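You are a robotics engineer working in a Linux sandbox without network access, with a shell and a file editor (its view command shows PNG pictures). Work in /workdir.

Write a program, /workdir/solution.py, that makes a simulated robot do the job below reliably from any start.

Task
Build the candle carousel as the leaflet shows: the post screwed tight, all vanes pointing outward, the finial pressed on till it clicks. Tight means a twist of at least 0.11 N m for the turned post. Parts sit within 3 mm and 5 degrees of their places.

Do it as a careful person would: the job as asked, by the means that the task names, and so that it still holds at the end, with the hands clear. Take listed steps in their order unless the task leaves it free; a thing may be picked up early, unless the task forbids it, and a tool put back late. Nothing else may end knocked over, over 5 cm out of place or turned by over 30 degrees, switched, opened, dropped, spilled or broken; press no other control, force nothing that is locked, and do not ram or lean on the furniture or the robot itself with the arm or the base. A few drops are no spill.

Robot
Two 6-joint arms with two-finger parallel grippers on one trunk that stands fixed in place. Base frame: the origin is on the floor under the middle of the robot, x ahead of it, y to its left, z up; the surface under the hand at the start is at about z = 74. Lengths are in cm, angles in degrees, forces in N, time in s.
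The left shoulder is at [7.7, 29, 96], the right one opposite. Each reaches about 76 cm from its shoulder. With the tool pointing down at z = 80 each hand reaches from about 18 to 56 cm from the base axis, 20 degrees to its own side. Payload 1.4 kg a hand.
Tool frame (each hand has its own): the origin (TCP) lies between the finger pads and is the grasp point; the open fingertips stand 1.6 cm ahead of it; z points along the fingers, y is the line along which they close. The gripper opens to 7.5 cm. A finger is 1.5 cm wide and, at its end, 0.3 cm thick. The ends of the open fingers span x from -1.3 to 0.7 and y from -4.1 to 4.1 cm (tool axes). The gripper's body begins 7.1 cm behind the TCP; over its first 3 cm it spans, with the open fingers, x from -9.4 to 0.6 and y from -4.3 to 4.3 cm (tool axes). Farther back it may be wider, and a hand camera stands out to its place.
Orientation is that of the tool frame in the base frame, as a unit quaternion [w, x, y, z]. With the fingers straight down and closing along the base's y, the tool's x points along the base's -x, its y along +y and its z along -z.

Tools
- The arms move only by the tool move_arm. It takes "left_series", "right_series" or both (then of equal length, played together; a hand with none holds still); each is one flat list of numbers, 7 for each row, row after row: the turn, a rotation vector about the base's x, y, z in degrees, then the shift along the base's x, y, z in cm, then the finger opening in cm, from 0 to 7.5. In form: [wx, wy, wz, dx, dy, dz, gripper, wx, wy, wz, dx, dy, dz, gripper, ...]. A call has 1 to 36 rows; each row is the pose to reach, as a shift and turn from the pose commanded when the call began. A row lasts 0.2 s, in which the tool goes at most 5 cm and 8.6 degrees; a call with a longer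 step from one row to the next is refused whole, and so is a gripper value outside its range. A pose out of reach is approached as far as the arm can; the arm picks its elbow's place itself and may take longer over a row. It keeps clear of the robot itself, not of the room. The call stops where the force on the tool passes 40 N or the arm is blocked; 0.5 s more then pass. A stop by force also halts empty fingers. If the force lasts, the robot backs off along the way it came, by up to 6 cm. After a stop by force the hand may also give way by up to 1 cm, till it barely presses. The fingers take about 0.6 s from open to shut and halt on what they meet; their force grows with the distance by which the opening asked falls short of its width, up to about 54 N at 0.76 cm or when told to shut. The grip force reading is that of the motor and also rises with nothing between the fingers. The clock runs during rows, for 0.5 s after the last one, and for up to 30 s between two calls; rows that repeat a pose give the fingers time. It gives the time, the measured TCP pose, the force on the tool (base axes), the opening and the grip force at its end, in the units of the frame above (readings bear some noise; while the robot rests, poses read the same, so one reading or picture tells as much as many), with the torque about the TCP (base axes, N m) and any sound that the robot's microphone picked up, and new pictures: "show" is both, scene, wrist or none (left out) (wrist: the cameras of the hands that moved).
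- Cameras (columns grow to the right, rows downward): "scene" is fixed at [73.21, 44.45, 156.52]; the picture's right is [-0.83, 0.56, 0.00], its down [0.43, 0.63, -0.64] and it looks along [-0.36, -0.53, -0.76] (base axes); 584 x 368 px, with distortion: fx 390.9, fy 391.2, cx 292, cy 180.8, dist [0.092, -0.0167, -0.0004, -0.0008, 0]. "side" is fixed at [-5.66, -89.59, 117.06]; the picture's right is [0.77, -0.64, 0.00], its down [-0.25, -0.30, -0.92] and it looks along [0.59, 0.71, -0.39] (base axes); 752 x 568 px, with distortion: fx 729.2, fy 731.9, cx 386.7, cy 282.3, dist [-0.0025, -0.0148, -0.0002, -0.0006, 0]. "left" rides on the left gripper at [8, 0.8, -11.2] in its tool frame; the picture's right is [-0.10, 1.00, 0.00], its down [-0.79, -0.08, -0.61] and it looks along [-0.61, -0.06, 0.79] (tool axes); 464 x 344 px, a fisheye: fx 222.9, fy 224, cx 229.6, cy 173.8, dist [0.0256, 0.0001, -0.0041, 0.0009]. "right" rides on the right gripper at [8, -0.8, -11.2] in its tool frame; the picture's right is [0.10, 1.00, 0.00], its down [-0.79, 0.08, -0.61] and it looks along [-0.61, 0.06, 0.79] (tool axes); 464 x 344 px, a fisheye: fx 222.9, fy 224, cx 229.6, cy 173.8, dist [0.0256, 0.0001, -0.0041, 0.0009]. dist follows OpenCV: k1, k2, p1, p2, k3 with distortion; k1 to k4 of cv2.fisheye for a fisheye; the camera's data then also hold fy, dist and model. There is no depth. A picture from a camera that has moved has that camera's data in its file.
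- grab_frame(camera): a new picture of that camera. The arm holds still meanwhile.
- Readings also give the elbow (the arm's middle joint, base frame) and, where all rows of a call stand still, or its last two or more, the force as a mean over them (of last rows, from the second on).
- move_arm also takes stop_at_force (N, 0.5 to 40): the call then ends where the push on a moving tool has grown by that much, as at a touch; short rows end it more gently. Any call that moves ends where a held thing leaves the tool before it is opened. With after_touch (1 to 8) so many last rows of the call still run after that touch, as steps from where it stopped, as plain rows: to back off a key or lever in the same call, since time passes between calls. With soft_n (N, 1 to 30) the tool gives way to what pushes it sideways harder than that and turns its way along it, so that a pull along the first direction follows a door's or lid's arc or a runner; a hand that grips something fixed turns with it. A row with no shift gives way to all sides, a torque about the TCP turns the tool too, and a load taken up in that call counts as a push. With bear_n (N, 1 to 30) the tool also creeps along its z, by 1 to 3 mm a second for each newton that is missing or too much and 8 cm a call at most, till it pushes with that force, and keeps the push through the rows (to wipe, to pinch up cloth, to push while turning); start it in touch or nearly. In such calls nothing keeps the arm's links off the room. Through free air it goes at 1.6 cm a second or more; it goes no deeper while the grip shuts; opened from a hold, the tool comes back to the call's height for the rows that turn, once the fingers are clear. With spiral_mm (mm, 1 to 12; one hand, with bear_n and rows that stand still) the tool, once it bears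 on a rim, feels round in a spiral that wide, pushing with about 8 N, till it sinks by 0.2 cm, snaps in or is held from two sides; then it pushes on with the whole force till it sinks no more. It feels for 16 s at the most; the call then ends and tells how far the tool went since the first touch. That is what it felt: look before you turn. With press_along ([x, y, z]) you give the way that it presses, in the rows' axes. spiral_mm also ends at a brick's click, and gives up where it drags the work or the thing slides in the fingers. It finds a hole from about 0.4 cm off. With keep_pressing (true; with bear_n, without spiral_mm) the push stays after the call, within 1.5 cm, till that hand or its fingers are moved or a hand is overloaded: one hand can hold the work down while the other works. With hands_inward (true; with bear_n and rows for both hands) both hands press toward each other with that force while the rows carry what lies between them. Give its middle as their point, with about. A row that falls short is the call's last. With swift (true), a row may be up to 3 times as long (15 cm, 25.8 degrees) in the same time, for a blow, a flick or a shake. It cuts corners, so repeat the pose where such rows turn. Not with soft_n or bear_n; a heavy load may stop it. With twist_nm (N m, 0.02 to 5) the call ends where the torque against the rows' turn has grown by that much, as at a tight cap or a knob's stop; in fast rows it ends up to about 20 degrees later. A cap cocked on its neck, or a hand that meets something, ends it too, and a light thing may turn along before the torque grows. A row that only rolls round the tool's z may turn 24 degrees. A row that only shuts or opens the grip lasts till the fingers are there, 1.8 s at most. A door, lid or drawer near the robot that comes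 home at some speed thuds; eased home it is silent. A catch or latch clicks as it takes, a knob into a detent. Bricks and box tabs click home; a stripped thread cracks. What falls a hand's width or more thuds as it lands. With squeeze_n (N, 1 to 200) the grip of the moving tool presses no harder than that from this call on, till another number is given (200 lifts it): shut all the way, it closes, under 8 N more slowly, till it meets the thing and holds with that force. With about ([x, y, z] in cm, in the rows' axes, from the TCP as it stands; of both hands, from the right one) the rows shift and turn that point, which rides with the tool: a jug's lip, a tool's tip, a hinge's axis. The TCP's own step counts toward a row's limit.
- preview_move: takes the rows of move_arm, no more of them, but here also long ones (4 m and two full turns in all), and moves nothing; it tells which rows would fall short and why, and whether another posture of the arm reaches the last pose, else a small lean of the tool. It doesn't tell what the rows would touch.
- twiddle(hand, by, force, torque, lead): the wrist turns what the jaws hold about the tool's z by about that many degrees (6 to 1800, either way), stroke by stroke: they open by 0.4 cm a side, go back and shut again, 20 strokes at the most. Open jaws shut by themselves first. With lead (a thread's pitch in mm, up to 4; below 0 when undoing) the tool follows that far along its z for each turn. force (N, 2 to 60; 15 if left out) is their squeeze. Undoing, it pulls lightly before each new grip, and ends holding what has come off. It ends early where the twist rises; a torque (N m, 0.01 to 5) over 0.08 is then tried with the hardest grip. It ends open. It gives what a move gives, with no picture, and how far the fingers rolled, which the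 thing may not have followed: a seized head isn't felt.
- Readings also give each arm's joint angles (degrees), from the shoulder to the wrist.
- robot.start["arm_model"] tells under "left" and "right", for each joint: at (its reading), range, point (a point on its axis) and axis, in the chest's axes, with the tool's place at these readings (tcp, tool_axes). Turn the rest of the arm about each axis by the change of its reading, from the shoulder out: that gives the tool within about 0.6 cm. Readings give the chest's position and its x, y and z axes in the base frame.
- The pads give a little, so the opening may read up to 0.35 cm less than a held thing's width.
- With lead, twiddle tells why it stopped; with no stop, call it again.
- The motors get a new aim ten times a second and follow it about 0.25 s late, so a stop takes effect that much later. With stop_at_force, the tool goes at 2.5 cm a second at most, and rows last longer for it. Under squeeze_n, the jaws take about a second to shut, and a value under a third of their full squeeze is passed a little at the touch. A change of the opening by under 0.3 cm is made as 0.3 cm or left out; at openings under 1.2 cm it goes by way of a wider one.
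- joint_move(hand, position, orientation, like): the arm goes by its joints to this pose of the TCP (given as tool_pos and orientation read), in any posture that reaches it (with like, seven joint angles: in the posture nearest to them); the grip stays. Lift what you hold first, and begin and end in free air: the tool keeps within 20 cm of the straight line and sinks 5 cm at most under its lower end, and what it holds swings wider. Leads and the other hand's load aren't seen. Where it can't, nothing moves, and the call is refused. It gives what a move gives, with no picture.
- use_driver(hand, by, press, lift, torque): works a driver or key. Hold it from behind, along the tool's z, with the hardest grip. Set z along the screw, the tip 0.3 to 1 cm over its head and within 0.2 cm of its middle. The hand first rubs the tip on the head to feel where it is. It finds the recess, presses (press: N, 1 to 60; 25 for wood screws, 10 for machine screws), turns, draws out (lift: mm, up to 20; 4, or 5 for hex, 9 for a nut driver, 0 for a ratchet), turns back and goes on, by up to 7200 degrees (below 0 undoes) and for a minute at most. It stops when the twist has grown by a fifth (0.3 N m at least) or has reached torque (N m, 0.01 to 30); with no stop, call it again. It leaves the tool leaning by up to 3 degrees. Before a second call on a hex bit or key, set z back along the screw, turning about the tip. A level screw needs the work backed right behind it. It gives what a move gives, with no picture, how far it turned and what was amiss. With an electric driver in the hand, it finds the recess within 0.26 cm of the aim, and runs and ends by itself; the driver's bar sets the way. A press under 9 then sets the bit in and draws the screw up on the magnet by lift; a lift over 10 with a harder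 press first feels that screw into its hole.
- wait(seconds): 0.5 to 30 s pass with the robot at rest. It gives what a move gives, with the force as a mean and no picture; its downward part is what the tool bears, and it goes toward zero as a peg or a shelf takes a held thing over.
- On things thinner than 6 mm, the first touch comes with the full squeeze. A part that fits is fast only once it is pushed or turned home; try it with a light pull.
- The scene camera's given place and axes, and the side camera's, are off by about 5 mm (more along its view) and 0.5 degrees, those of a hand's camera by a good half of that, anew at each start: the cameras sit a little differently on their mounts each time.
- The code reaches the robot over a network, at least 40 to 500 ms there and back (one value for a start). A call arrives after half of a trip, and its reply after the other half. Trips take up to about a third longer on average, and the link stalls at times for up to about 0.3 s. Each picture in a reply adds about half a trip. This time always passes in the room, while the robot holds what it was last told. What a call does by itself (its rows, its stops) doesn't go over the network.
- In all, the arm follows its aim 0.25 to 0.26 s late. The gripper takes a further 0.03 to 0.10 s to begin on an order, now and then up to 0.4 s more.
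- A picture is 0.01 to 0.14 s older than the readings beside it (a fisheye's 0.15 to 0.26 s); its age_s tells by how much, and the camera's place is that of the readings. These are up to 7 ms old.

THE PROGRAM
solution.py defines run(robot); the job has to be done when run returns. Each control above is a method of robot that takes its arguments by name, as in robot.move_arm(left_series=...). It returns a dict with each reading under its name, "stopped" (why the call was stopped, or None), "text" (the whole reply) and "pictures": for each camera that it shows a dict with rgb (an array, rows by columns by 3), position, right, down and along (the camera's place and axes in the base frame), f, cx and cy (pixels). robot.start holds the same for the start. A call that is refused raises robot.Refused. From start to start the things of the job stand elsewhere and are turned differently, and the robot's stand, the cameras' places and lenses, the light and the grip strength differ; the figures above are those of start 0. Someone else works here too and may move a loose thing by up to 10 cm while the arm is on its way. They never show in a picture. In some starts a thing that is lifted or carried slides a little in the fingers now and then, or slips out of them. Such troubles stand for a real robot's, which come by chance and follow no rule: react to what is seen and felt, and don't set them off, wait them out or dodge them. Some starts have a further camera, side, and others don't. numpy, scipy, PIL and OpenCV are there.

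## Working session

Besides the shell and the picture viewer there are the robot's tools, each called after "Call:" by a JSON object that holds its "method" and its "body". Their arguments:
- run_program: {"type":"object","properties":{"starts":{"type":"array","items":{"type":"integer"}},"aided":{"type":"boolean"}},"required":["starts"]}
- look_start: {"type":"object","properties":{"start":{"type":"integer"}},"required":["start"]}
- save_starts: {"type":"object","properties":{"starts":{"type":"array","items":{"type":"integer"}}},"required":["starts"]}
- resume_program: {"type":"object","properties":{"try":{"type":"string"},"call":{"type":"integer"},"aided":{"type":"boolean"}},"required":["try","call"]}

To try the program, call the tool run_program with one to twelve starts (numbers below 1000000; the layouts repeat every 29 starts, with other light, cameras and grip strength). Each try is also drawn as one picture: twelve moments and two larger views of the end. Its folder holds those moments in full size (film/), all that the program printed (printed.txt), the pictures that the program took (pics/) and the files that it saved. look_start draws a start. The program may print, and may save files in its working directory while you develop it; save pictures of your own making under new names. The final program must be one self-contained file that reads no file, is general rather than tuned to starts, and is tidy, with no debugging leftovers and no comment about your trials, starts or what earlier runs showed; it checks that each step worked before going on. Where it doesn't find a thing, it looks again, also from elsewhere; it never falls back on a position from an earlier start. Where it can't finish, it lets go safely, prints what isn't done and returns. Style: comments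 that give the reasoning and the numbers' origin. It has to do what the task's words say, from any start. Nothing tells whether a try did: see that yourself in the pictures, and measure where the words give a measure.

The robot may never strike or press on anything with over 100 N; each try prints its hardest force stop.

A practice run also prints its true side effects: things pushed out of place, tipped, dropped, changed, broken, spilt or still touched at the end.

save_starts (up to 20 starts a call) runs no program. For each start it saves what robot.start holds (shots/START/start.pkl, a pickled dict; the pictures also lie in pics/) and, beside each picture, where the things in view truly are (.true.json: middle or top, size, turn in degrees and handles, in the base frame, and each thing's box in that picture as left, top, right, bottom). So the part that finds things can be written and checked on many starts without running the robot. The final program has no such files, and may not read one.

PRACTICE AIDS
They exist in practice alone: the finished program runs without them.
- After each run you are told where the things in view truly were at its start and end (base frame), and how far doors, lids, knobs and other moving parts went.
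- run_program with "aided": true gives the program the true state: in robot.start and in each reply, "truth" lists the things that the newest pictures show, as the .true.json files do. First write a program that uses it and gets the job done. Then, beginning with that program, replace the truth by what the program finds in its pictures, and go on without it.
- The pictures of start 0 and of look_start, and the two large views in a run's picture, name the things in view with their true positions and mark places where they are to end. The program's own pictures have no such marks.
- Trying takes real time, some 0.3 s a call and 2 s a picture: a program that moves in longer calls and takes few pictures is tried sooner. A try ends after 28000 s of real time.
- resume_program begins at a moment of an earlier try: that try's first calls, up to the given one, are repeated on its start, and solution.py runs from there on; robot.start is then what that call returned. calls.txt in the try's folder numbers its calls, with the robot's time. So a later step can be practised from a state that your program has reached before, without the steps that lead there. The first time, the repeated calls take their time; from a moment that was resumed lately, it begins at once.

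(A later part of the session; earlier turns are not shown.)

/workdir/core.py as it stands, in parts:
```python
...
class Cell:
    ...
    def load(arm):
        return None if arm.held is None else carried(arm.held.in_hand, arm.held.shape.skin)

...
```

Call:
{"method": "run_program", "body": {"starts": [171,172,173,174,175,176,177,178,179,180,181,182], "aided": true}}

```text
start 171: the program ran to its end; ended at 2992 s after 1569 calls; force stops 0; side effects: none; picture: runs/048_start171/film.png
truly, at the start (base frame, cm): round carousel base middle [53.9, 1.4, 75.5], turned 100.0 degrees; brass candle socket middle [58.6, 46.1, 75.6], turned 78.0 degrees; small red taper middle [50.4, 38.8, 78.0], turned -90.0 degrees; brass candle socket middle [57.7, 24.4, 75.6], turned -131.0 degrees; small red taper middle [50.4, 31.6, 78.0], turned -90.0 degrees; brass candle socket middle [34.2, 37.6, 75.6], turned -10.0 degrees; small red taper middle [50.4, 24.4, 78.0], turned -90.0 degrees; brass candle socket middle [65.5, 36.9, 75.6], turned -39.0 degrees; small red taper middle [50.4, 17.2, 78.0], turned -90.0 degrees; vane hub middle [51.2, -21.1, 76.4], turned -51.0 degrees; wooden vane middle [63.0, -29.0, 75.3], turned 57.0 degrees; wooden vane middle [34.4, 2.4, 75.3], turned 86.0 degrees; wooden vane middle [45.5, -47.9, 74.8], turned -30.0 degrees; wooden vane middle [35.0, -11.0, 75.3], turned 155.0 degrees; wooden vane middle [61.3, -18.2, 75.3], turned 79.0 degrees; wooden vane middle [53.9, -40.7, 75.3], turned 164.0 degrees
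truly, at the end (base frame, cm): round carousel base middle [38.1, 2.8, 75.5], turned 121.0 degrees; brass candle socket middle [31.1, 4.5, 76.3], turned 81.0 degrees; small red taper middle [36.5, -4.2, 79.6], turned 31.0 degrees; brass candle socket middle [45.1, 1.1, 76.3], turned 175.0 degrees; small red taper middle [39.8, 9.8, 79.6], turned -148.0 degrees; brass candle socket middle [39.8, 9.8, 76.3], turned -14.0 degrees; small red taper middle [45.2, 1.1, 79.6], turned -119.0 degrees; brass candle socket middle [36.5, -4.2, 76.3], turned -13.0 degrees; small red taper middle [31.2, 4.5, 79.6], turned 62.0 degrees; vane hub middle [38.1, 2.8, 92.4], turned -179.0 degrees; wooden vane middle [31.1, 2.6, 92.1], turned -179.0 degrees; wooden vane middle [45.0, 3.0, 92.1], turned 1.0 degrees; wooden vane middle [41.4, 8.9, 92.1], turned 61.0 degrees; wooden vane middle [41.7, -3.1, 92.1], turned -59.0 degrees; wooden vane middle [34.7, -3.3, 92.1], turned -119.0 degrees; wooden vane middle [34.4, 8.7, 92.1], turned 121.0 degrees
END None calls 1568 cpu 288

start 172: the program ran to its end; ended at 3237 s after 1537 calls; force stops 0; side effects: none; picture: runs/048_start172/film.png
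truly, at the start (base frame, cm): round carousel base middle [39.6, 1.0, 75.5], turned 18.0 degrees; brass candle socket middle [46.5, 52.5, 75.6], turned 119.0 degrees; small red taper middle [50.4, 38.8, 78.0], turned -90.0 degrees; brass candle socket middle [34.0, 18.7, 75.6], turned 76.0 degrees; small red taper middle [50.4, 31.6, 78.0], turned -90.0 degrees; brass candle socket middle [36.0, 39.1, 75.6], turned -31.0 degrees; small red taper middle [50.4, 24.4, 78.0], turned -90.0 degrees; brass candle socket middle [67.3, 26.7, 75.6], turned 0.0 degrees; small red taper middle [50.4, 17.2, 78.0], turned -90.0 degrees; vane hub middle [62.7, -15.4, 76.4], turned 95.0 degrees; wooden vane middle [52.7, -24.2, 75.3], turned -125.0 degrees; wooden vane middle [61.7, -27.3, 75.3], turned -92.0 degrees; wooden vane middle [34.8, -41.3, 75.3], turned -148.0 degrees; wooden vane middle [59.9, -44.3, 75.3], turned -94.0 degrees; wooden vane middle [32.8, -28.4, 75.3], turned 84.0 degrees; wooden vane middle [45.2, -42.5, 76.4], turned 0.0 degrees
truly, at the end (base frame, cm): round carousel base middle [37.0, -4.5, 75.5], turned 4.0 degrees; brass candle socket middle [31.6, 0.2, 76.3], turned 94.0 degrees; small red taper middle [42.4, -9.3, 79.6], turned -54.0 degrees; brass candle socket middle [42.4, -9.3, 76.3], turned 140.0 degrees; small red taper middle [41.7, 0.8, 79.6], turned -146.0 degrees; brass candle socket middle [41.7, 0.9, 76.3], turned -120.0 degrees; small red taper middle [31.6, 0.2, 79.6], turned -82.0 degrees; brass candle socket middle [32.3, -9.9, 76.3], turned 0.0 degrees; small red taper middle [32.3, -9.9, 79.6], turned 169.0 degrees; vane hub middle [37.0, -4.5, 92.4], turned -64.0 degrees; wooden vane middle [44.0, -5.0, 92.1], turned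 -4.0 degrees; wooden vane middle [40.0, -10.8, 92.1], turned -64.0 degrees; wooden vane middle [40.9, 1.3, 92.1], turned 56.0 degrees; wooden vane middle [30.1, -4.0, 92.1], turned 176.0 degrees; wooden vane middle [34.0, 1.7, 92.1], turned 116.0 degrees; wooden vane middle [33.1, -10.3, 92.1], turned -124.0 degrees
END None calls 1536 cpu 353

start 173: the program ran to its end; ended at 3190 s after 1503 calls; force stops 0; side effects: none; picture: runs/048_start173/film.png
truly, at the start (base frame, cm): round carousel base middle [51.8, 7.6, 75.5], turned 106.0 degrees; brass candle socket middle [29.2, 16.0, 75.6], turned 3.0 degrees; small red taper middle [45.4, 43.8, 78.0], turned -90.0 degrees; brass candle socket middle [50.9, 55.7, 75.6], turned 30.0 degrees; small red taper middle [45.4, 36.6, 78.0], turned -90.0 degrees; brass candle socket middle [35.4, 49.4, 75.6], turned 127.0 degrees; small red taper middle [45.4, 29.4, 78.0], turned -90.0 degrees; brass candle socket middle [68.3, 19.1, 75.6], turned 85.0 degrees; small red taper middle [45.4, 22.2, 78.0], turned -90.0 degrees; vane hub middle [48.1, -14.0, 76.4], turned 154.0 degrees; wooden vane middle [34.6, 10.3, 75.3], turned 73.0 degrees; wooden vane middle [31.1, -35.9, 75.3], turned 82.0 degrees; wooden vane middle [50.2, -41.5, 75.3], turned -119.0 degrees; wooden vane middle [31.0, -24.8, 75.3], turned -108.0 degrees; wooden vane middle [35.0, -2.3, 75.3], turned 84.0 degrees; wooden vane middle [28.8, -6.7, 75.3], turned 82.0 degrees
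truly, at the end (base frame, cm): round carousel base middle [35.4, 3.3, 75.5], turned 50.0 degrees; brass candle socket middle [42.6, 4.0, 76.3], turned 8.0 degrees; small red taper middle [36.1, -3.9, 79.6], turned -32.0 degrees; brass candle socket middle [28.3, 2.7, 76.3], turned -13.0 degrees; small red taper middle [34.9, 10.5, 79.6], turned -130.0 degrees; brass candle socket middle [34.8, 10.5, 76.3], turned 91.0 degrees; small red taper middle [28.3, 2.7, 79.6], turned 59.0 degrees; brass candle socket middle [36.1, -3.9, 76.3], turned 141.0 degrees; small red taper middle [42.6, 4.0, 79.6], turned -114.0 degrees; vane hub middle [35.4, 3.4, 92.4], turned -6.0 degrees; wooden vane middle [32.6, 9.7, 92.1], turned 114.0 degrees; wooden vane middle [28.5, 4.1, 92.1], turned 174.0 degrees; wooden vane middle [39.5, 9.0, 92.1], turned 54.0 degrees; wooden vane middle [31.3, -2.2, 92.1], turned -126.0 degrees; wooden vane middle [38.2, -3.0, 92.1], turned -66.0 degrees; wooden vane middle [42.3, 2.6, 92.1], turned -6.0 degrees
END None calls 1502 cpu 302

start 174: the program ran to its end; ended at 2526 s after 1298 calls; force stops 0; side effects: none; picture: runs/048_start174/film.png
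truly, at the start (base frame, cm): round carousel base middle [52.4, -12.8, 75.5], turned -4.0 degrees; brass candle socket middle [62.7, 5.5, 75.6], turned 167.0 degrees; small red taper middle [45.4, 28.8, 78.0], turned -90.0 degrees; brass candle socket middle [30.1, -2.5, 75.6], turned 57.0 degrees; small red taper middle [45.4, 21.6, 78.0], turned -90.0 degrees; brass candle socket middle [40.7, 13.4, 75.6], turned -101.0 degrees; small red taper middle [45.4, 14.4, 78.0], turned -90.0 degrees; brass candle socket middle [30.1, -10.2, 75.6], turned 79.0 degrees; small red taper middle [45.4, 7.2, 78.0], turned -90.0 degrees; vane hub middle [53.3, -29.1, 76.4], turned -92.0 degrees; wooden vane middle [34.6, -17.0, 75.3], turned 81.0 degrees; wooden vane middle [33.6, -53.1, 75.8], turned -33.0 degrees; wooden vane middle [45.7, -45.8, 75.3], turned 100.0 degrees; wooden vane middle [29.6, -32.0, 75.3], turned -76.0 degrees; wooden vane middle [58.4, -42.2, 75.3], turned -62.0 degrees; wooden vane middle [54.3, -58.1, 75.3], turned 164.0 degrees
truly, at the end (base frame, cm): round carousel base middle [36.0, -5.8, 75.5], turned 4.0 degrees; brass candle socket middle [30.5, -1.1, 76.3], turned 133.0 degrees; small red taper middle [30.6, -1.1, 79.6], turned -131.0 degrees; brass candle socket middle [31.3, -11.2, 76.3], turned -114.0 degrees; small red taper middle [40.7, -0.4, 79.6], turned -146.0 degrees; brass candle socket middle [40.7, -0.4, 76.3], turned -87.0 degrees; small red taper middle [41.4, -10.5, 79.6], turned 78.0 degrees; brass candle socket middle [41.4, -10.5, 76.3], turned 107.0 degrees; small red taper middle [31.3, -11.2, 79.6], turned 48.0 degrees; vane hub middle [36.0, -5.8, 92.4], turned -160.0 degrees; wooden vane middle [30.7, -1.3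, 92.1], turned 140.0 degrees; wooden vane middle [41.3, -10.3, 92.1], turned -40.0 degrees; wooden vane middle [37.2, 1.0, 92.1], turned 80.0 degrees; wooden vane middle [34.7, -12.7, 92.1], turned -100.0 degrees; wooden vane middle [29.4, -8.2, 92.1], turned -160.0 degrees; wooden vane middle [42.5, -3.5, 92.1], turned 20.0 degrees
END None calls 1297 cpu 250

start 175: the program ran to its end; ended at 3283 s after 1564 calls; force stops 0; side effects: none; picture: runs/048_start175/film.png
truly, at the start (base frame, cm): round carousel base middle [64.1, 10.9, 75.5], turned 4.0 degrees; brass candle socket middle [47.0, 9.3, 75.6], turned -148.0 degrees; small red taper middle [40.4, 38.8, 78.0], turned -90.0 degrees; brass candle socket middle [27.6, 21.8, 75.7], turned 67.0 degrees; small red taper middle [40.4, 31.6, 78.0], turned -90.0 degrees; brass candle socket middle [47.8, 19.3, 75.6], turned 163.0 degrees; small red taper middle [40.4, 24.4, 78.0], turned -90.0 degrees; brass candle socket middle [54.1, 26.4, 75.6], turned 6.0 degrees; small red taper middle [40.4, 17.2, 78.0], turned -90.0 degrees; vane hub middle [53.4, -20.6, 76.4], turned -45.0 degrees; wooden vane middle [47.6, -1.0, 75.3], turned 105.0 degrees; wooden vane middle [35.2, -21.7, 76.4], turned 0.0 degrees; wooden vane middle [26.3, -23.5, 75.3], turned -66.0 degrees; wooden vane middle [26.5, -7.0, 75.3], turned 82.0 degrees; wooden vane middle [40.8, -48.1, 75.3], turned 26.0 degrees; wooden vane middle [41.8, -37.7, 75.3], turned 149.0 degrees
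truly, at the end (base frame, cm): round carousel base middle [35.8, -1.4, 75.5], turned -65.0 degrees; brass candle socket middle [38.2, 5.4, 76.3], turned 179.0 degrees; small red taper middle [42.5, -3.7, 79.6], turned -163.0 degrees; brass candle socket middle [33.3, -8.1, 76.3], turned 60.0 degrees; small red taper middle [38.1, 5.5, 79.6], turned -139.0 degrees; brass candle socket middle [42.6, -3.8, 76.3], turned 149.0 degrees; small red taper middle [28.9, 1.1, 79.6], turned 93.0 degrees; brass candle socket middle [28.9, 1.1, 76.3], turned -100.0 degrees; small red taper middle [33.3, -8.1, 79.6], turned -86.0 degrees; vane hub middle [35.8, -1.4, 92.4], turned 136.0 degrees; wooden vane middle [29.1, -3.3, 92.1], turned -164.0 degrees; wooden vane middle [37.5, 5.4, 92.1], turned 76.0 degrees; wooden vane middle [34.1, -8.1, 92.1], turned -104.0 degrees; wooden vane middle [30.8, 3.5, 92.1], turned 136.0 degrees; wooden vane middle [42.5, 0.5, 92.1], turned 16.0 degrees; wooden vane middle [40.8, -6.2, 92.1], turned -44.0 degrees
END None calls 1563 cpu 452

start 176: the program ran to its end; ended at 5630 s after 1927 calls; force stops 0; side effects: car finial on the floor; picture: runs/048_start176/film.png
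truly, at the start (base frame, cm): round carousel base middle [49.4, -2.4, 75.5], turned -71.0 degrees; brass candle socket middle [52.7, 31.7, 75.6], turned 67.0 degrees; small red taper middle [45.4, 33.8, 78.0], turned -90.0 degrees; brass candle socket middle [50.7, 23.1, 75.6], turned 43.0 degrees; small red taper middle [45.4, 26.6, 78.0], turned -90.0 degrees; brass candle socket middle [28.6, 35.1, 75.6], turned 101.0 degrees; small red taper middle [45.4, 19.4, 78.0], turned -90.0 degrees; brass candle socket middle [32.8, 4.4, 75.6], turned 163.0 degrees; small red taper middle [45.4, 12.2, 78.0], turned -90.0 degrees; vane hub middle [57.2, -29.8, 76.4], turned 168.0 degrees; wooden vane middle [44.3, -23.2, 75.3], turned 35.0 degrees; wooden vane middle [29.8, -21.8, 75.3], turned 58.0 degrees; wooden vane middle [28.8, -10.2, 75.3], turned 149.0 degrees; wooden vane middle [46.4, -45.6, 75.3], turned 8.0 degrees; wooden vane middle [44.0, -36.9, 75.3], turned -153.0 degrees; wooden vane middle [62.4, -47.6, 75.3], turned -140.0 degrees
truly, at the end (base frame, cm): round carousel base middle [36.1, -2.3, 75.5], turned -65.0 degrees; brass candle socket middle [42.9, -4.6, 76.3], turned 24.0 degrees; small red taper middle [38.6, 4.5, 79.6], turned -138.0 degrees; brass candle socket middle [38.6, 4.5, 76.3], turned -7.0 degrees; small red taper middle [33.7, -9.0, 79.6], turned 42.0 degrees; brass candle socket middle [29.4, 0.2, 76.3], turned -166.0 degrees; small red taper middle [29.4, 0.2, 79.6], turned -178.0 degrees; brass candle socket middle [33.7, -9.0, 76.3], turned -24.0 degrees; small red taper middle [42.9, -4.6, 79.6], turned -79.0 degrees; vane hub middle [36.1, -2.2, 92.4], turned -1.0 degrees; wooden vane middle [29.1, -2.1, 92.1],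 turned 179.0 degrees; wooden vane middle [39.4, -8.3, 92.1], turned -61.0 degrees; wooden vane middle [39.7, 3.7, 92.1], turned 59.0 degrees; wooden vane middle [43.0, -2.4, 92.1], turned -1.0 degrees; wooden vane middle [32.7, 3.8, 92.1], turned 119.0 degrees; wooden vane middle [32.5, -8.2, 92.1], turned -121.0 degrees
GONE ['finial']

start 177: the program ran to its end; ended at 3402 s after 1575 calls; force stops 0; side effects: none; picture: runs/048_start177/film.png
truly, at the start (base frame, cm): round carousel base middle [52.6, -2.8, 75.5], turned -88.0 degrees; brass candle socket middle [61.5, 11.3, 75.6], turned -140.0 degrees; small red taper middle [50.4, 38.8, 78.0], turned -90.0 degrees; brass candle socket middle [63.2, 21.9, 75.6], turned -67.0 degrees; small red taper middle [50.4, 31.6, 78.0], turned -90.0 degrees; brass candle socket middle [37.1, 13.9, 75.6], turned -48.0 degrees; small red taper middle [50.4, 24.4, 78.0], turned -90.0 degrees; brass candle socket middle [32.3, 26.4, 75.6], turned 110.0 degrees; small red taper middle [50.4, 17.2, 78.0], turned -90.0 degrees; vane hub middle [52.9, -20.5, 76.4], turned -113.0 degrees; wooden vane middle [35.5, 2.5, 75.3], turned 4.0 degrees; wooden vane middle [59.7, -41.7, 75.3], turned 3.0 degrees; wooden vane middle [50.8, -35.1, 75.3], turned -166.0 degrees; wooden vane middle [33.7, -30.9, 75.3], turned -51.0 degrees; wooden vane middle [44.6, -57.9, 75.3], turned -150.0 degrees; wooden vane middle [45.2, -42.5, 76.4], turned 0.0 degrees
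truly, at the end (base frame, cm): round carousel base middle [39.9, 4.4, 75.5], turned -112.0 degrees; brass candle socket middle [33.3, 1.6, 76.3], turned -78.0 degrees; small red taper middle [33.3, 1.6, 79.6], turned -16.0 degrees; brass candle socket middle [37.1, 11.1, 76.3], turned -93.0 degrees; small red taper middle [37.0, 11.1, 79.6], turned -128.0 degrees; brass candle socket middle [46.5, 7.3, 76.3], turned -14.0 degrees; small red taper middle [42.6, -2.2, 79.6], turned 27.0 degrees; brass candle socket middle [42.6, -2.2, 76.3], turned -54.0 degrees; small red taper middle [46.5, 7.3, 79.6], turned -95.0 degrees; vane hub middle [39.9, 4.5, 92.4], turned -164.0 degrees; wooden vane middle [33.2, 2.6, 92.1], turned -164.0 degrees; wooden vane middle [44.9, -0.4, 92.1], turned -44.0 degrees; wooden vane middle [46.6, 6.4, 92.1], turned 16.0 degrees; wooden vane middle [41.6, 11.2, 92.1], turned 76.0 degrees; wooden vane middle [34.9, 9.3, 92.1], turned 136.0 degrees; wooden vane middle [38.2, -2.3, 92.1], turned -104.0 degrees
END None calls 1574 cpu 420

start 178: the program ran to its end; ended at 3582 s after 1484 calls; force stops 0; side effects: none; picture: runs/048_start178/film.png
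truly, at the start (base frame, cm): round carousel base middle [54.3, 4.8, 75.5], turned 24.0 degrees; brass candle socket middle [37.6, 23.3, 75.7], turned 11.0 degrees; small red taper middle [50.4, 43.8, 78.0], turned -90.0 degrees; brass candle socket middle [34.8, 50.2, 75.6], turned -40.0 degrees; small red taper middle [50.4, 36.6, 78.0], turned -90.0 degrees; brass candle socket middle [70.0, 40.4, 75.6], turned -117.0 degrees; small red taper middle [50.4, 29.4, 78.0], turned -90.0 degrees; brass candle socket middle [71.1, 19.8, 75.6], turned -78.0 degrees; small red taper middle [50.4, 22.2, 78.0], turned -90.0 degrees; vane hub middle [59.0, -16.3, 76.4], turned -81.0 degrees; wooden vane middle [45.2, -11.5, 76.4], turned 0.0 degrees; wooden vane middle [34.5, -12.9, 75.3], turned 103.0 degrees; wooden vane middle [34.7, 5.8, 75.3], turned 31.0 degrees; wooden vane middle [43.3, -44.5, 75.3], turned -30.0 degrees; wooden vane middle [58.5, -38.1, 75.3], turned -48.0 degrees; wooden vane middle [34.3, -26.0, 75.3], turned 86.0 degrees
truly, at the end (base frame, cm): round carousel base middle [41.1, 7.6, 75.5], turned -40.0 degrees; brass candle socket middle [40.6, 14.8, 76.3], turned 6.0 degrees; small red taper middle [48.3, 8.2, 79.6], turned -145.0 degrees; brass candle socket middle [48.3, 8.2, 76.3], turned -78.0 degrees; small red taper middle [40.6, 14.8, 79.6], turned -130.0 degrees; brass candle socket middle [41.6, 0.5, 76.3], turned -105.0 degrees; small red taper middle [46.2, 17.4, 74.7], turned 90.0 degrees; brass candle socket middle [88.4, 21.0, 75.6], turned -89.0 degrees; small red taper middle [41.7, 0.5, 79.6], turned 65.0 degrees; vane hub middle [41.1, 7.6, 92.4], turned -167.0 degrees; wooden vane middle [34.3, 6.1, 92.1], turned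 -167.0 degrees; wooden vane middle [47.9, 9.1, 92.1], turned 13.0 degrees; wooden vane middle [45.8, 2.5, 92.1], turned -47.0 degrees; wooden vane middle [39.0, 1.0, 92.1], turned -107.0 degrees; wooden vane middle [36.4, 12.7, 92.1], turned 133.0 degrees; wooden vane middle [43.2, 14.2, 92.1], turned 73.0 degrees
END None calls 1483 cpu 481

start 179: the program ran to its end; ended at 3554 s after 1668 calls; force stops 0; side effects: none; picture: runs/048_start179/film.png
truly, at the start (base frame, cm): round carousel base middle [42.8, -12.8, 75.5], turned -89.0 degrees; brass candle socket middle [47.8, 0.7, 75.6], turned 93.0 degrees; small red taper middle [50.4, 28.8, 78.0], turned -90.0 degrees; brass candle socket middle [49.1, 37.3, 75.6], turned 27.0 degrees; small red taper middle [50.4, 21.6, 78.0], turned -90.0 degrees; brass candle socket middle [57.6, -4.6, 75.6], turned 90.0 degrees; small red taper middle [50.4, 14.4, 78.0], turned -90.0 degrees; brass candle socket middle [34.9, 8.7, 75.6], turned 36.0 degrees; small red taper middle [50.4, 7.2, 78.0], turned -90.0 degrees; vane hub middle [60.8, 4.5, 76.4], turned -19.0 degrees; wooden vane middle [34.4, -45.7, 75.3], turned -155.0 degrees; wooden vane middle [45.2, -31.7, 76.4], turned 0.0 degrees; wooden vane middle [45.2, -36.9, 76.4], turned 0.0 degrees; wooden vane middle [65.3, -17.0, 75.3], turned -12.0 degrees; wooden vane middle [70.7, -35.6, 75.3], turned -83.0 degrees; wooden vane middle [51.0, -54.7, 75.3], turned -79.0 degrees
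truly, at the end (base frame, cm): round carousel base middle [40.4, -8.1, 75.5], turned -100.0 degrees; brass candle socket middle [36.4, -2.2, 76.3], turned 130.0 degrees; small red taper middle [34.6, -12.1, 79.6], turned -4.0 degrees; brass candle socket middle [46.4, -4.0, 76.3], turned -13.0 degrees; small red taper middle [44.5, -14.0, 79.6], turned 134.0 degrees; brass candle socket middle [44.5, -14.0, 76.3], turned -143.0 degrees; small red taper middle [36.4, -2.2, 79.6], turned -72.0 degrees; brass candle socket middle [34.6, -12.1, 76.3], turned 118.0 degrees; small red taper middle [46.4, -3.9, 79.6], turned -128.0 degrees; vane hub middle [40.5, -8.1, 92.4], turned -138.0 degrees; wooden vane middle [35.3, -12.7, 92.1], turned -138.0 degrees; wooden vane middle [41.8, -14.9, 92.1], turned -78.0 degrees; wooden vane middle [47.0, -10.3, 92.1], turned -18.0 degrees; wooden vane middle [39.1, -1.3, 92.1], turned 102.0 degrees; wooden vane middle [45.6, -3.4, 92.1], turned 42.0 degrees; wooden vane middle [33.9, -5.9, 92.1], turned 162.0 degrees
END None calls 1667 cpu 384

start 180: the program ran to its end; ended at 3043 s after 1458 calls; force stops 0; side effects: none; picture: runs/048_start180/film.png
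truly, at the start (base frame, cm): round carousel base middle [55.4, -6.2, 75.5], turned 171.0 degrees; brass candle socket middle [36.5, 33.2, 75.6], turned -140.0 degrees; small red taper middle [50.4, 28.8, 78.0], turned -90.0 degrees; brass candle socket middle [33.7, 21.1, 75.6], turned -49.0 degrees; small red taper middle [50.4, 21.6, 78.0], turned -90.0 degrees; brass candle socket middle [35.9, 13.6, 75.6], turned 141.0 degrees; small red taper middle [50.4, 14.4, 78.0], turned -90.0 degrees; brass candle socket middle [34.7, 5.4, 75.6], turned -84.0 degrees; small red taper middle [50.4, 7.2, 78.0], turned -90.0 degrees; vane hub middle [60.7, -27.8, 76.4], turned 2.0 degrees; wooden vane middle [35.3, -22.5, 75.3], turned -166.0 degrees; wooden vane middle [48.8, -27.0, 75.3], turned 130.0 degrees; wooden vane middle [34.1, -41.8, 75.3], turned -119.0 degrees; wooden vane middle [35.7, -5.7, 75.3], turned 58.0 degrees; wooden vane middle [38.9, -58.4, 75.3], turned 115.0 degrees; wooden vane middle [50.0, -45.7, 75.3], turned 64.0 degrees
truly, at the end (base frame, cm): round carousel base middle [40.4, -7.7, 75.5], turned -179.0 degrees; brass candle socket middle [45.4, -2.5, 76.3], turned 149.0 degrees; small red taper middle [35.3, -2.8, 79.5], turned -85.0 degrees; brass candle socket middle [45.7, -12.6, 76.3], turned -60.0 degrees; small red taper middle [35.5, -12.9, 79.6], turned 32.0 degrees; brass candle socket middle [35.2, -2.8, 76.3], turned 149.0 degrees; small red taper middle [45.4, -2.5, 79.6], turned -119.0 degrees; brass candle socket middle [35.5, -12.9, 76.3], turned -120.0 degrees; small red taper middle [45.7, -12.6, 79.6], turned -89.0 degrees; vane hub middle [40.5, -7.7, 92.4], turned 10.0 degrees; wooden vane middle [42.8, -1.2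, 92.1], turned 70.0 degrees; wooden vane middle [38.1, -14.3, 92.1], turned -110.0 degrees; wooden vane middle [36.0, -2.4, 92.1], turned 130.0 degrees; wooden vane middle [47.3, -6.5, 92.1], turned 10.0 degrees; wooden vane middle [44.9, -13.1, 92.1], turned -50.0 degrees; wooden vane middle [33.6, -8.9, 92.1], turned -170.0 degrees
END None calls 1457 cpu 271

start 181: the program ran to its end; ended at 3072 s after 1516 calls; force stops 0; side effects: none; picture: runs/048_start181/film.png
truly, at the start (base frame, cm): round carousel base middle [50.3, -11.6, 75.5], turned -93.0 degrees; brass candle socket middle [45.8, 41.4, 75.6], turned -12.0 degrees; small red taper middle [45.4, 28.8, 78.0], turned -90.0 degrees; brass candle socket middle [29.6, 16.9, 75.6], turned -45.0 degrees; small red taper middle [45.4, 21.6, 78.0], turned -90.0 degrees; brass candle socket middle [53.6, 28.7, 75.6], turned -42.0 degrees; small red taper middle [45.4, 14.4, 78.0], turned -90.0 degrees; brass candle socket middle [41.4, 2.6, 75.6], turned 55.0 degrees; small red taper middle [45.4, 7.2, 78.0], turned -90.0 degrees; vane hub middle [57.5, -34.7, 76.4], turned -60.0 degrees; wooden vane middle [32.9, 6.2, 75.3], turned 72.0 degrees; wooden vane middle [46.6, -31.7, 75.3], turned -82.0 degrees; wooden vane middle [29.2, -39.0, 75.3], turned -91.0 degrees; wooden vane middle [32.3, -18.1, 75.3], turned -118.0 degrees; wooden vane middle [47.0, -65.0, 75.3], turned -56.0 degrees; wooden vane middle [47.7, -55.9, 75.3], turned -170.0 degrees
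truly, at the end (base frame, cm): round carousel base middle [35.9, -5.3, 75.5], turned -92.0 degrees; brass candle socket middle [31.0, -0.1, 76.3], turned -71.0 degrees; small red taper middle [41.1, -0.4, 79.6], turned -122.0 degrees; brass candle socket middle [40.8, -10.6, 76.3], turned -18.0 degrees; small red taper middle [30.6, -10.2, 79.6], turned -174.0 degrees; brass candle socket middle [41.1, -0.3, 76.3], turned -138.0 degrees; small red taper middle [40.8, -10.6, 79.6], turned -32.0 degrees; brass candle socket middle [30.6, -10.2, 76.3], turned 52.0 degrees; small red taper middle [30.9, -0.1, 79.6], turned -78.0 degrees; vane hub middle [35.9, -5.3, 92.4], turned 124.0 degrees; wooden vane middle [29.0, -5.7, 92.1], turned -176.0 degrees; wooden vane middle [32.1, 0.5, 92.1], turned 124.0 degrees; wooden vane middle [42.8, -4.9, 92.1], turned 4.0 degrees; wooden vane middle [39.7, -11.1, 92.1], turned -56.0 degrees; wooden vane middle [39.0, 0.9, 92.1], turned 64.0 degrees; wooden vane middle [32.8, -11.5, 92.1], turned -116.0 degrees
END None calls 1515 cpu 316

start 182: the program ran to its end; ended at 3096 s after 1475 calls; force stops 0; side effects: none; picture: runs/048_start182/film.png
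truly, at the start (base frame, cm): round carousel base middle [66.9, 26.3, 75.5], turned -5.0 degrees; brass candle socket middle [40.4, 14.7, 75.6], turned 141.0 degrees; small red taper middle [50.4, 43.8, 78.0], turned -90.0 degrees; brass candle socket middle [37.6, 37.5, 75.7], turned -100.0 degrees; small red taper middle [50.4, 36.6, 78.0], turned -90.0 degrees; brass candle socket middle [35.2, 45.3, 75.6], turned 138.0 degrees; small red taper middle [50.4, 29.4, 78.0], turned -90.0 degrees; brass candle socket middle [68.3, 41.1, 75.6], turned -54.0 degrees; small red taper middle [50.4, 22.2, 78.0], turned -90.0 degrees; vane hub middle [55.0, 1.5, 76.4], turned -171.0 degrees; wooden vane middle [41.5, 0.9, 75.3], turned -22.0 degrees; wooden vane middle [61.2, -14.0, 75.3], turned 160.0 degrees; wooden vane middle [45.2, -21.9, 76.4], turned 0.0 degrees; wooden vane middle [35.3, -27.4, 75.3], turned -66.0 degrees; wooden vane middle [55.3, -32.8, 75.3], turned -126.0 degrees; wooden vane middle [35.1, -15.5, 75.3], turned -134.0 degrees
truly, at the end (base frame, cm): round carousel base middle [40.2, 7.7, 75.5], turned -77.0 degrees; brass candle socket middle [46.3, 3.9, 76.3], turned -114.0 degrees; small red taper middle [34.1, 11.6, 79.6], turned -137.0 degrees; brass candle socket middle [43.9, 13.8, 76.3], turned -92.0 degrees; small red taper middle [36.4, 1.7, 79.6], turned 103.0 degrees; brass candle socket middle [34.1, 11.6, 76.3], turned 105.0 degrees; small red taper middle [43.9, 13.9, 79.6], turned -167.0 degrees; brass candle socket middle [36.4, 1.6, 76.3], turned -5.0 degrees; small red taper middle [46.3, 4.0, 79.6], turned -138.0 degrees; vane hub middle [40.2, 7.7, 92.4], turned -7.0 degrees; wooden vane middle [42.9, 1.4, 92.1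], turned -67.0 degrees; wooden vane middle [44.3, 13.3, 92.1], turned 53.0 degrees; wooden vane middle [33.3, 8.6, 92.1], turned 173.0 degrees; wooden vane middle [47.1, 6.9, 92.1], turned -7.0 degrees; wooden vane middle [36.1, 2.1, 92.1], turned -127.0 degrees; wooden vane middle [37.4, 14.1, 92.1], turned 113.0 degrees
END None calls 1474 cpu 271
```

```bash
cd /workdir && for s in 171 172 173 174 175 176 177 178 179 180 181 182; do echo "== $s drops $(grep -c DROP runs/048_start$s/trace.txt)"; grep -E "FAILURE|GONE|STAGED" runs/048_start$s/trace.txt | grep -v "Stopped('dropped" | cut -c1-170; done; python3 - <<'E'
import json,glob
for f in sorted(glob.glob('/workdir/runs/048_start*/truth.json')):
    t=json.load(open(f))
    print(f[-18:-11],[ (x.get('name','')[-6:],x.get('tilt') or x.get('tilted')) for x in t if (x.get('tilt') or x.get('tilted') or 0)>3])
print(t[2])
E
```

```text
== 171 drops 4
[275 727s] STAGED socket [49.84 35.52 77.72]
[1323 2637s] FAILURE Lost('the vane is not where it was') pick < fetch < fit < fit < step < work
[1482 2988s] FAILURE Failed('the finial lies otherwise than it seemed') tool < pick < fetch < fit < fit < step < work
== 172 drops 9
[680 1606s] FAILURE Lost('the vane is not where it was') expect < measure < enter < fit < fit < step < work
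[697 1638s] FAILURE Lost('the vane is not where it was') expect < put_down < step < work
[1381 2933s] FAILURE Failed('the finial lies otherwise than it seemed') tool < pick < fetch < fit < fit < step < work
[1435 3035s] FAILURE Failed('the finial lies otherwise than it seemed') tool < pick < fetch < fit < fit < step < work
[1452 3073s] FAILURE Lost('the post is not where it was') expect < measure < enter < fit < fit < step < work
== 173 drops 7
[350 827s] STAGED socket [37.94 33.03 77.12]
[682 1588s] STAGED taper
[707 1640s] FAILURE Lost('the taper is not where it was') expect < put_down < step < work
[732 1697s] FAILURE Failed("the taper can't be brought to its place as it is held") best_of < landing < put_down < fetch < fit < fit < step < work
[1244 2781s] FAILURE Failed("the right arm can't reach that far") glide < enter < fit < fit < step < work
== 174 drops 6
[576 1156s] STAGED taper
[718 1482s] FAILURE Failed("the right arm can't reach that far") glide < enter < fit < fit < step < work
[737 1534s] FAILURE Lost('the vane is not where it was') expect < put_down < step < work
== 175 drops 8
[401 866s] STAGED socket [ 32.37 -34.68  77.73]
[522 1336s] FAILURE Failed('not found: socket') recover < recover < step < work
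[1078 2416s] STAGED taper
== 176 drops 9
[472 1272s] FAILURE Failed('the left camera found no place to watch from') watch < enter < fit < fit < step < work
[686 1793s] STAGED taper
[968 2341s] FAILURE Lost('the vane is not where it was') expect < put_down < fetch < fit < fit < step < work
[1110 2677s] FAILURE Lost('the vane is not where it was') expect < pick < fetch < fit < fit < step < work
[1673 4160s] FAILURE Failed('not found: finial') recover < recover < step < work
[1927 5116s] GONE ['finial']
== 177 drops 9
[93 339s] FAILURE Stopped('the right arm was stopped: stopped in row 10 (right hand): the held thing left the tool; the commanded pose is now the measured one') send < se
[161 476s] FAILURE Failed('the post lies otherwise than it seemed') tool < pick < fetch < fit < fit < step < work
[348 785s] STAGED socket [49.91 28.26 77.73]
[564 1265s] FAILURE Lost('the socket is not where it was') pick < fetch < fit < fit < step < work
[633 1531s] FAILURE Lost('the socket is not where it was') pick < fetch < fit < fit < step < work
[652 1606s] FAILURE Failed('the socket lies otherwise than it seemed') tool < pick < fetch < fit < fit < step < work
[885 2047s] STAGED taper
[1415 3011s] FAILURE Lost('the vane is not where it was') pick < fetch < fit < fit < step < work
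== 178 drops 6
[455 1233s] FAILURE Failed('not found: socket') recover < recover < step < work
[673 1958s] GONE ['socket']
== 179 drops 9
[555 1126s] FAILURE Lost('the socket is not where it was') expect < pick < fetch < fit < fit < step < work
[604 1268s] FAILURE Failed('the socket lies otherwise than it seemed') tool < pick < fetch < fit < fit < step < work
[634 1367s] FAILURE Lost('the socket is not where it was') pick < fetch < fit < fit < step < work
[881 1859s] STAGED taper
[1179 2383s] FAILURE Lost('the vane is not where it was') expect < measure < enter < fit < fit < step < work
== 180 drops 9
[647 1328s] FAILURE Blocked('no way was found to take the vane') choose < move_aside < step < work
[670 1373s] FAILURE Lost('the vane is not where it was') pick < move_aside < unblock < step < work
[1009 2073s] FAILURE Lost('the vane is not where it was') pick < fetch < fit < fit < step < work
== 181 drops 6
[301 640s] STAGED socket [37.53 11.04 77.12]
[661 1311s] STAGED taper
[721 1423s] FAILURE Stopped('the right arm was stopped: stopped in row 7 (right hand): the held thing left the tool; the commanded pose is now the measured one') send < s
[1147 2197s] FAILURE Failed("the left arm can't reach that far") glide < line_up < enter < fit < fit < step < work
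[1165 2239s] FAILURE Lost('the vane is not where it was') expect < put_down < step < work
[1257 2416s] FAILURE Lost('the vane is not where it was') pick < fetch < fit < fit < step < work
== 182 drops 8
tart171 []
tart172 []
tart173 []
tart174 []
tart175 []
tart177 []
tart178 [(' taper', 91), ('socket', 116)]
tart179 []
tart180 []
tart181 []
tart182 []
{'name': 'small red taper', 'centre': [34.1, 11.6, 79.6], 'size': [1.4, 1.4, 6.8], 'yaw': -137.0, 'tilt': 0, 'foot_top_z': [76.2, 83.0]}
```

```bash
cd /workdir && cat runs/04[456]_start*/printed.txt | grep Setback | cut -c1-90 | sort | uniq -c | sort -rn; for x in 173:1244 174:718 181:1147; do s=${x%:*}; n=${x#*:}; echo "== $x"; grep -B14 "^\[$n .*FAILURE" runs/048_start$s/trace.txt | cut -c1-200; done; cat src/85_fit.py
```

```text
      8 Setback: the vane is not where it was
      6 Setback: the socket is not where it was
      6 Setback: the finial lies otherwise than it seemed
      6 Setback: no way was found to take the vane
      4 Setback: not found: socket
      4 Setback: not found: post
      3 Setback: the vane lies otherwise than it seemed
      3 Setback: the socket lies otherwise than it seemed
      3 Setback: the post is not where it was
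      3 Setback: the base is not where it was
      3 Setback: no way was found to take the socket
      2 Setback: the vane did not find its hole
      2 Setback: the socket could not be turned the right way
      2 Setback: the right arm was stopped: out of reach
      2 Setback: the post lies otherwise than it seemed
      2 Setback: the left arm was stopped: out of reach
      2 Setback: the fingers missed the hub's pin
      2 Setback: the base lies otherwise than it seemed
      1 Setback: the vane could not be turned the right way
      1 Setback: the right arm was stopped: stopped in row 9 (right hand): the held thing left the
      1 Setback: the right arm was stopped: stopped in row 8 (right hand): the held thing left the
      1 Setback: the right arm was stopped: stopped in row 7 (right hand): the held thing left the
      1 Setback: the right arm was stopped: stopped in row 6 (right hand): the held thing left the
      1 Setback: the post can't be brought to its place as it is held
      1 Setback: the left arm was stopped: stopped in row 9 (left hand): the held thing left the t
      1 Setback: the left arm was stopped: stopped in row 7 (left hand): the held thing left the t
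      1 Setback: the left arm was stopped: stopped in row 6 (left hand): the held thing left the t
      1 Setback: the left arm was stopped: stopped in row 5 (left hand): the held thing left the t
      1 Setback: the left arm was stopped: stopped in row 4 (left hand): the held thing left the t
      1 Setback: the left arm was stopped: stopped in row 15 (left hand): the held thing left the 
      1 Setback: the left arm fell short of its goal
== 173:1244
[1220 2689s] look vane 0.79 [ 0.02 -0.01 -0.05] hub 0.82 [-0.01 -0.01  0.03] post 0.68 [-0.   -0.    0.02] base 0.91 [-0.02 -0.02  0.  ] vane 0.85 [-0.03  0.01  0.07] vane 0.76 [0.   0.02 0.03] vane 0
[1220 2689s] off [0.39 0.55 3.39] [ 1.5  -1.5  -0.09] grip [-0.04 -0.    0.16 -0.03 -0.    0.01]
[1226 2711s] guessed vane 0.35 242 310
[1226 2711s] look vane 0.76 [0.06 0.06 0.09] hub 0.81 [ 0.   -0.04 -0.04] post 0.77 [ 0.34 -0.06 -0.04] base 0.93 [ 0.01 -0.01  0.  ] vane 0.89 [-0.19  0.32 -0.1 ] vane 0.8 [ 0.24  0.24 -0.  ] vane 0.
[1226 2711s] off [0.34 0.56 3.37] [ 3.51 -2.17 -6.06] grip [ 0.01 -0.05 -0.01 -0.    0.   -0.  ]
[1231 2732s] look vane 0.75 [-0.09 -0.04 -0.  ] hub 0.8 [-0.03 -0.    0.04] post 0.75 [-0.23  0.25  0.03] base 0.92 [-0.  0.  0.] vane 0.88 [-0.08  0.07  0.07] vane 0.77 [0.02 0.1  0.03] vane 0.8 [-0.
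[1231 2732s] off [0.24 0.59 3.38] [ 2.02 -2.55 -1.12] grip [-0.03 -0.01 -0.04 -0.   -0.    0.  ]
[1236 2749s] look vane 0.74 [ 0.03 -0.03  0.  ] hub 0.81 [-0.01 -0.02  0.  ] post 0.82 [-0.42  0.18  0.  ] base 0.91 [-0. -0.  0.] vane 0.85 [-0.05  0.07 -0.01] vane 0.82 [ 0.05  0.05 -0.  ] vane 0.83
[1236 2749s] off [0.24 0.58 3.39] [ 2.27 -3.07 -2.07] grip [-0.01 -0.05 -0.08 -0.   -0.    0.  ]
[1241 2765s] look vane 0.73 [0.02 0.02 0.03] hub 0.82 [-0.01 -0.02  0.01] post 0.58 [-0.07 -0.04  0.01] base 0.92 [-0.01 -0.02  0.  ] vane 0.86 [-0.05  0.06  0.01] vane 0.81 [0.05 0.02 0.02] vane 0.84
[1241 2765s] off [0.22 0.59 3.37] [ 2.34 -2.18 -1.03] grip [-0.01 -0.04 -0.1  -0.   -0.   -0.  ]
[1244 2781s] look vane 0.74 [0.03 0.05 0.07] hub 0.77 [-0.01 -0.02 -0.02] post 0.69 [ 0.35 -0.38 -0.01] base 0.92 [-0.01 -0.03  0.  ] vane 0.71 [-0.17  0.24  0.  ] vane 0.65 [ 0.06  0.26 -0.01] vane 0
[1244 2781s] off [0.22 0.66 3.39] [ 3.97 -2.84 -3.73] grip [ 0.09 -0.09 -0.13 -0.01 -0.   -0.  ]
[1244 2781s] dip vane False False
[1244 2781s] FAILURE Failed("the right arm can't reach that far") glide < enter < fit < fit < step < work
== 174:718
[698 1410s] look vane 0.39 [ 0.46 -1.15  0.  ] hub 0.75 [-0.04 -0.04  0.06] post None [-0.01  0.04  0.02] base 0.97 [0.02 0.   0.  ]
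[698 1410s] off [1.84 0.09 2.94] [  0.59 -27.37   0.04] grip [ 0.16 -2.53 -0.08 -0.3   0.   -0.06]
[703 1435s] guessed vane 0.29 92 127
[703 1435s] look vane 0.53 [-0.16  0.44 -2.13] hub 0.82 [ 0.03  0.06 -0.02] post None [ 0.    0.01 -0.03] base 0.93 [-0.    0.01  0.  ]
[703 1435s] off [-0.64 -0.1  -0.16] [ 0.22 10.54 -0.51] grip [-0.03 -2.1   0.23  0.05 -0.    0.36]
[708 1453s] guessed vane 0.24 109 132
[708 1453s] look vane 0.49 [-0.19  0.67 -1.79] hub 0.83 [-0.02 -0.02 -0.01] post None [-0.    0.03 -0.01] base 0.93 [-0.    0.01 -0.  ]
[708 1453s] off [-0.97  0.08 -0.12] [ 0.38 10.33 -0.5 ] grip [ 0.01 -2.45  0.09  0.32 -0.    0.05]
[713 1467s] guessed vane 0.18 109 136
[713 1467s] look vane 0.5 [-0.36  1.13 -1.92] hub 0.81 [-0.02  0.02  0.  ] post None [0.03 0.02 0.  ] base 0.95 [ 0.01  0.01 -0.  ]
[713 1467s] off [-1.45  0.16 -0.  ] [ 0.57 10.83 -0.34] grip [-0.03 -1.77  0.15  0.11 -0.    0.13]
[718 1482s] guessed vane 0.26 116 134
[718 1482s] look vane 0.45 [-0.02  1.88 -1.74] hub 0.81 [ 0.   -0.02  0.  ] post None [-0.01 -0.03  0.  ] base 0.97 [-0.01 -0.02 -0.  ]
[718 1482s] off [-2.11  0.63  0.12] [ 3.12 11.23  0.46] grip [-3.32 -1.41 -0.72  0.46  0.   -0.01]
[718 1482s] FAILURE Failed("the right arm can't reach that far") glide < enter < fit < fit < step < work
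== 181:1147
[1130 2149s] guessed vane 0.3 18 28
[1130 2149s] look vane 0.47 [ 0.48 -1.    0.21]
[1130 2149s] pick vane left 112 0 [58.9 30.9 75.7] 36
[1132 2154s] guessed vane 0.33 20 22
[1132 2154s] look vane 0.33 [-0.17  0.28  0.09]
[1134 2156s] guessed vane 0.33 20 22
[1134 2156s] look vane 0.33 [-0.08  0.01  0.  ]
[1140 2162s] closed 1.3 [-0.12 -0.37  0.2  -0.   -0.03 -0.03]
[1142 2166s] guessed vane 0.2 12 36
[1142 2166s] look vane 0.59 [ 0.11 -0.13 -1.19]
[1145 2184s] watch [-13.3   -7.04  10.19]
[1147 2197s] guessed vane 0.45 365 382
[1147 2197s] look vane 0.72 [ 0.25 -0.19  0.23] hub 0.82 [-0.04 -0.03  0.03] post 0.82 [-0.   -0.02  0.01] base 0.83 [ 0.   -0.02  0.  ] vane 0.77 [-0.02 -0.02  0.06] vane 0.8 [-0.09 -0.03  0.11] vane
[1147 2197s] off [-0.54  1.03  2.6 ] [17.89  1.29  0.08] grip [-0.47  7.77 -0.07  0.41 -0.01 -0.2 ]
[1147 2197s] FAILURE Failed("the left arm can't reach that far") glide < line_up < enter < fit < fit < step < work


# ---------------------------------------------------------------------------------------------
# Fitting: one hand brings a part over its seat while both cameras watch the gap.
# ---------------------------------------------------------------------------------------------

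THREAD = 0.38   # how far over the base the post stands when its thread begins
# How far over its seat each part first meets its hole or pin.
ENTRY = {"post": STUD_TOP - BASE_TOP - THREAD, "socket": DISH, "taper": CUP_TOP - CUP_FLOOR,
         "hub": POST_TIP - POST_SHOULDER, "vane": PEG, "finial": HUB_PIN - HUB_BOSS}
SLANT = 10      # degrees at which a socket's peg still goes in by a centimetre
DRAG = 0.45     # cm that a slanted peg is drawn past its hole's middle, as the soft arm trails
HOVER = 1.3     # cm over that at which it arrives, more than the arm can be off
# Should the pictures mislead, the later tries go a little to each side, by just over a peg's play.
ASIDE = np.vstack([np.zeros((2, 3)), circle(0.12, 0, 5)[[0, 2, 4, 1, 3]]])


def tip_of(part):
    """The point of a part that meets its seat first."""
    return -PEG * UP * (part.kind == "vane")


class Fitter(Hands):
    def watch(self, arm, point, tools):
        """Put the other hand's camera where it best sees round a point and the held part, clear of this
        arm at these tool poses. A hand's own camera can't tell how far along its view the part sits."""
        other, part = self.other(arm), arm.held
        points = np.vstack([point + circle(0.9, 0.1, 8), point + circle(0.9, 0.6, 8, 0.5),
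                            moved(part.pose, spread(part.shape.halo, 10))])
        swept = [arm.solids(joints, 4.5) for joints in arm.solve(tools) if np.isfinite(joints).all()]
        scene = Solids.join([t.solids() for t in self.things()] + [arm.solids(margin=0)])
        # The part can slide and swing between the pads, which shows best in a look along their closing line.
        known = 0.2 * tells_of(points - (arm.pose @ arm.camera)[:3, 3]) + 4 * np.outer(arm.pose[:3, 1], arm.pose[:3, 1])
        other.fix = np.eye(4)
        if not self.viewpoint(other, points, known, (12, 30), scene, swept):
            raise Failed(f"the {other.name} camera found no place to watch from")
        trace("watch", (other.pose @ other.camera)[:3, 3] - point)

    def doubts_down(self, thing):
        """The doubts about a thing, all that it is fitted to, and a hub's vanes. The mat holds the base well."""
        things = thing.line() + self.wheel() * (thing.kind == "hub")
        return {t: t.doubt / (4 if t.kind == "base" else 1) for t in things}

    def measure(self, part, host, seat, doubt=GAUGED):
        """Look with both cameras; returns where the part's tip is from its place in the seat."""
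        self.expect(self.arms, {part: doubt, **self.doubts_down(host)}, (6, 4, 3, 2, 2))
        off = moved(inverse(host.pose @ seat) @ part.pose, tip_of(part)[None])[0] - tip_of(part)
        trace("off", off, numbers(inverse(host.pose @ seat) @ part.pose)[:3], "grip", numbers(part.in_hand @ inverse(part.anchor)))
        shot(self, part, 3 if part.kind != "hub" else 5, moved(part.pose, tip_of(part)[None])[0])
        return off

    @staticmethod
    def over(part, host, seat, height, lean=np.zeros(3), along=0.0):
        """The tool's pose with the part so high over its seat, leaning one way (a level vector, in
        degrees) and shifted that way by so much."""
        place = host.pose @ seat
        foot, tilt = shift(*place[:3, 3]), motion(np.r_[np.cross(UP, lean), 0, 0, 0])
        return shift(*(height * UP + along * unit(lean))) @ foot @ tilt @ inverse(foot) @ place @ inverse(part.in_hand)

    def line_up(self, arm, host, seat, tool, within):
        """Bring the held part's tip to within so many cm of where tool() would have it."""
        part = arm.held
        self.glide(arm, tool(), 0.3)
        for attempt in range(4):
            tip = moved(part.in_hand, tip_of(part)[None])
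            self.trim(arm, tool(), tip[0], (1, 1, 1.5, 0.7 * within, 0.7 * within, 0.15), 3)
            self.measure(part, host, seat)
            off = moved(part.pose, tip_of(part)[None])[0] - moved(tool(), moved(part.in_hand, tip_of(part)[None]))[0]
            if norm(off[:2]) < within + 0.025 * attempt and abs(off[2]) < 0.25:
                return

    def lean_for(self, arm, host, seat):
        """The way in which the arm can best slant the held part over its hole; none if it can't."""
        part, leans = arm.held, circle(SLANT * (arm.held.kind == "socket"), 0, 12)
        tools = [self.over(part, host, seat, ENTRY[part.kind] - 0.3, lean, DRAG) for lean in leans]
        joints = arm.solve(np.array(tools))
        ease = np.minimum(spare_range(joints) / 8, 1.5)
        if (ease > 0).any():
            ease[ease > 0] *= self.room(arm, joints[ease > 0], self.obstacles(but=[part])).clip(0, 1.5)
        return leans[np.argmax(ease)] * (ease.max() > 0.02)

    def enter(self, arm, host, seat):
        """Start the held part in its seat and lower it all the way; if it doesn't go, try again.

        The hand lands up to 0.1 cm off, more than a socket's peg has to spare in its hole. So that
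        comes down slanted and a little short, which traps its low edge in the hole; drawn on under a
        light push, it is led home by the rim. The other parts have room enough to go straight in."""
        part, entry = arm.held, ENTRY[arm.held.kind]
        tool, lean = partial(self.over, part, host, seat), self.lean_for(arm, host, seat)
        self.reach(arm, tool(entry + HOVER))
        self.watch(arm, moved(host.pose @ seat, tip_of(part)[None] + entry * UP)[0],
                   np.array([tool(0), tool(0) @ shift(z=-BACK_OFF), tool(entry, lean, DRAG)]))
        for aside in np.zeros((4, 3)) if lean.any() else ASIDE:
            tool = partial(self.over, part, host, shift(*aside) @ seat)
            # Up here the part's outline stands clear of the seat's, so this is where the grip is gauged.
            self.measure(part, host, seat, part.doubt)
            part.anchor = part.in_hand
            if lean.any():
                self.line_up(arm, host, seat, partial(tool, entry + 0.5, lean, -0.35), 0.16)
                for pose in (tool(entry - 0.1, lean, -0.35), tool(entry - 0.3, lean, DRAG), tool(entry - 0.5)):
                    self.glide(arm, pose, 0.15, learn=False, push=2)
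            else:
                self.line_up(arm, host, seat, partial(tool, entry + 0.35), 0.06)
                self.glide(arm, tool(entry - 0.5), 0.15, learn=False)
            off = self.measure(part, host, seat)
            trace("dip", part.kind, lean.any(), off[2] < entry - 0.22 and norm(off[:2]) < 0.3 * max(entry - off[2], 1) ** 2)
            depth = entry - off[2]
            if depth > 0.22 and norm(off[:2]) < 0.3 * max(depth, 1) ** 2 and self.sink(arm, host, seat, 3):
                return
            self.glide(arm, tool(entry + HOVER), 0.3)
        raise Failed(f"the {part.kind} did not find its hole")

    def sink(self, arm, host, seat, push):
        """Lower the entered part into its seat and push on it. Tells whether it got down."""
        part = arm.held
        if not arm.strain.any():
            self.glide(arm, host.pose @ seat @ inverse(part.in_hand), 0.15, learn=False)
        deepest = min((inverse(host.pose @ seat) @ part.pose)[2, 3], 0)
        with suppress(Stopped):     # the aim for a hard push may be out of reach
            self.glide(arm, host.pose @ seat @ shift(z=deepest) @ inverse(part.in_hand), 0.05, learn=False, push=push)
            trace("sink", push, numbers(inverse(host.pose @ seat) @ part.pose), self.robot.log[-1][3][arm.name + "_ft_force"], said(self.robot.log[-1][3]))
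        return (inverse(host.pose @ seat) @ part.pose)[2, 3] < 0.4

    def leave(self, arm, host, seat):
        """Let go of the part in its seat, and see that it stays there."""
        part = arm.held
        self.glide(arm, arm.pose, learn=False)      # or the hand would plunge as it opens
        self.let_go(arm, GRASPS[part.kind].opening[arm.grasp])
        if part.kind == "hub":
            seat = frame((inverse(host.pose) @ part.pose)[:3, 0], UP, seat[:3, 3])
        part.host = host
        part.seat = part.anchor = seat = seat @ DROOP if part.kind == "vane" else seat
        carry_along(self.parts)
        self.expect(self.arms, {**self.doubts_down(host), part: part.doubt * (1, 1, 1, 1, 1, 4)}, (14, 9, 6, 4, 2))
        off = inverse(seat) @ part.seat
        trace("left", numbers(off)); shot(self, part, 3 if part.kind not in ("hub", "vane") else 5)
        if part.kind == "hub":
            part.anchor = None
        if off[2, 3] > 0.3 or norm(off[:2, 3]) > 0.5:       # it can't be too deep, whatever the pictures say
            part.host = part.seat = part.anchor = None
            raise Failed(f"the {part.kind} doesn't sit in its place")
```

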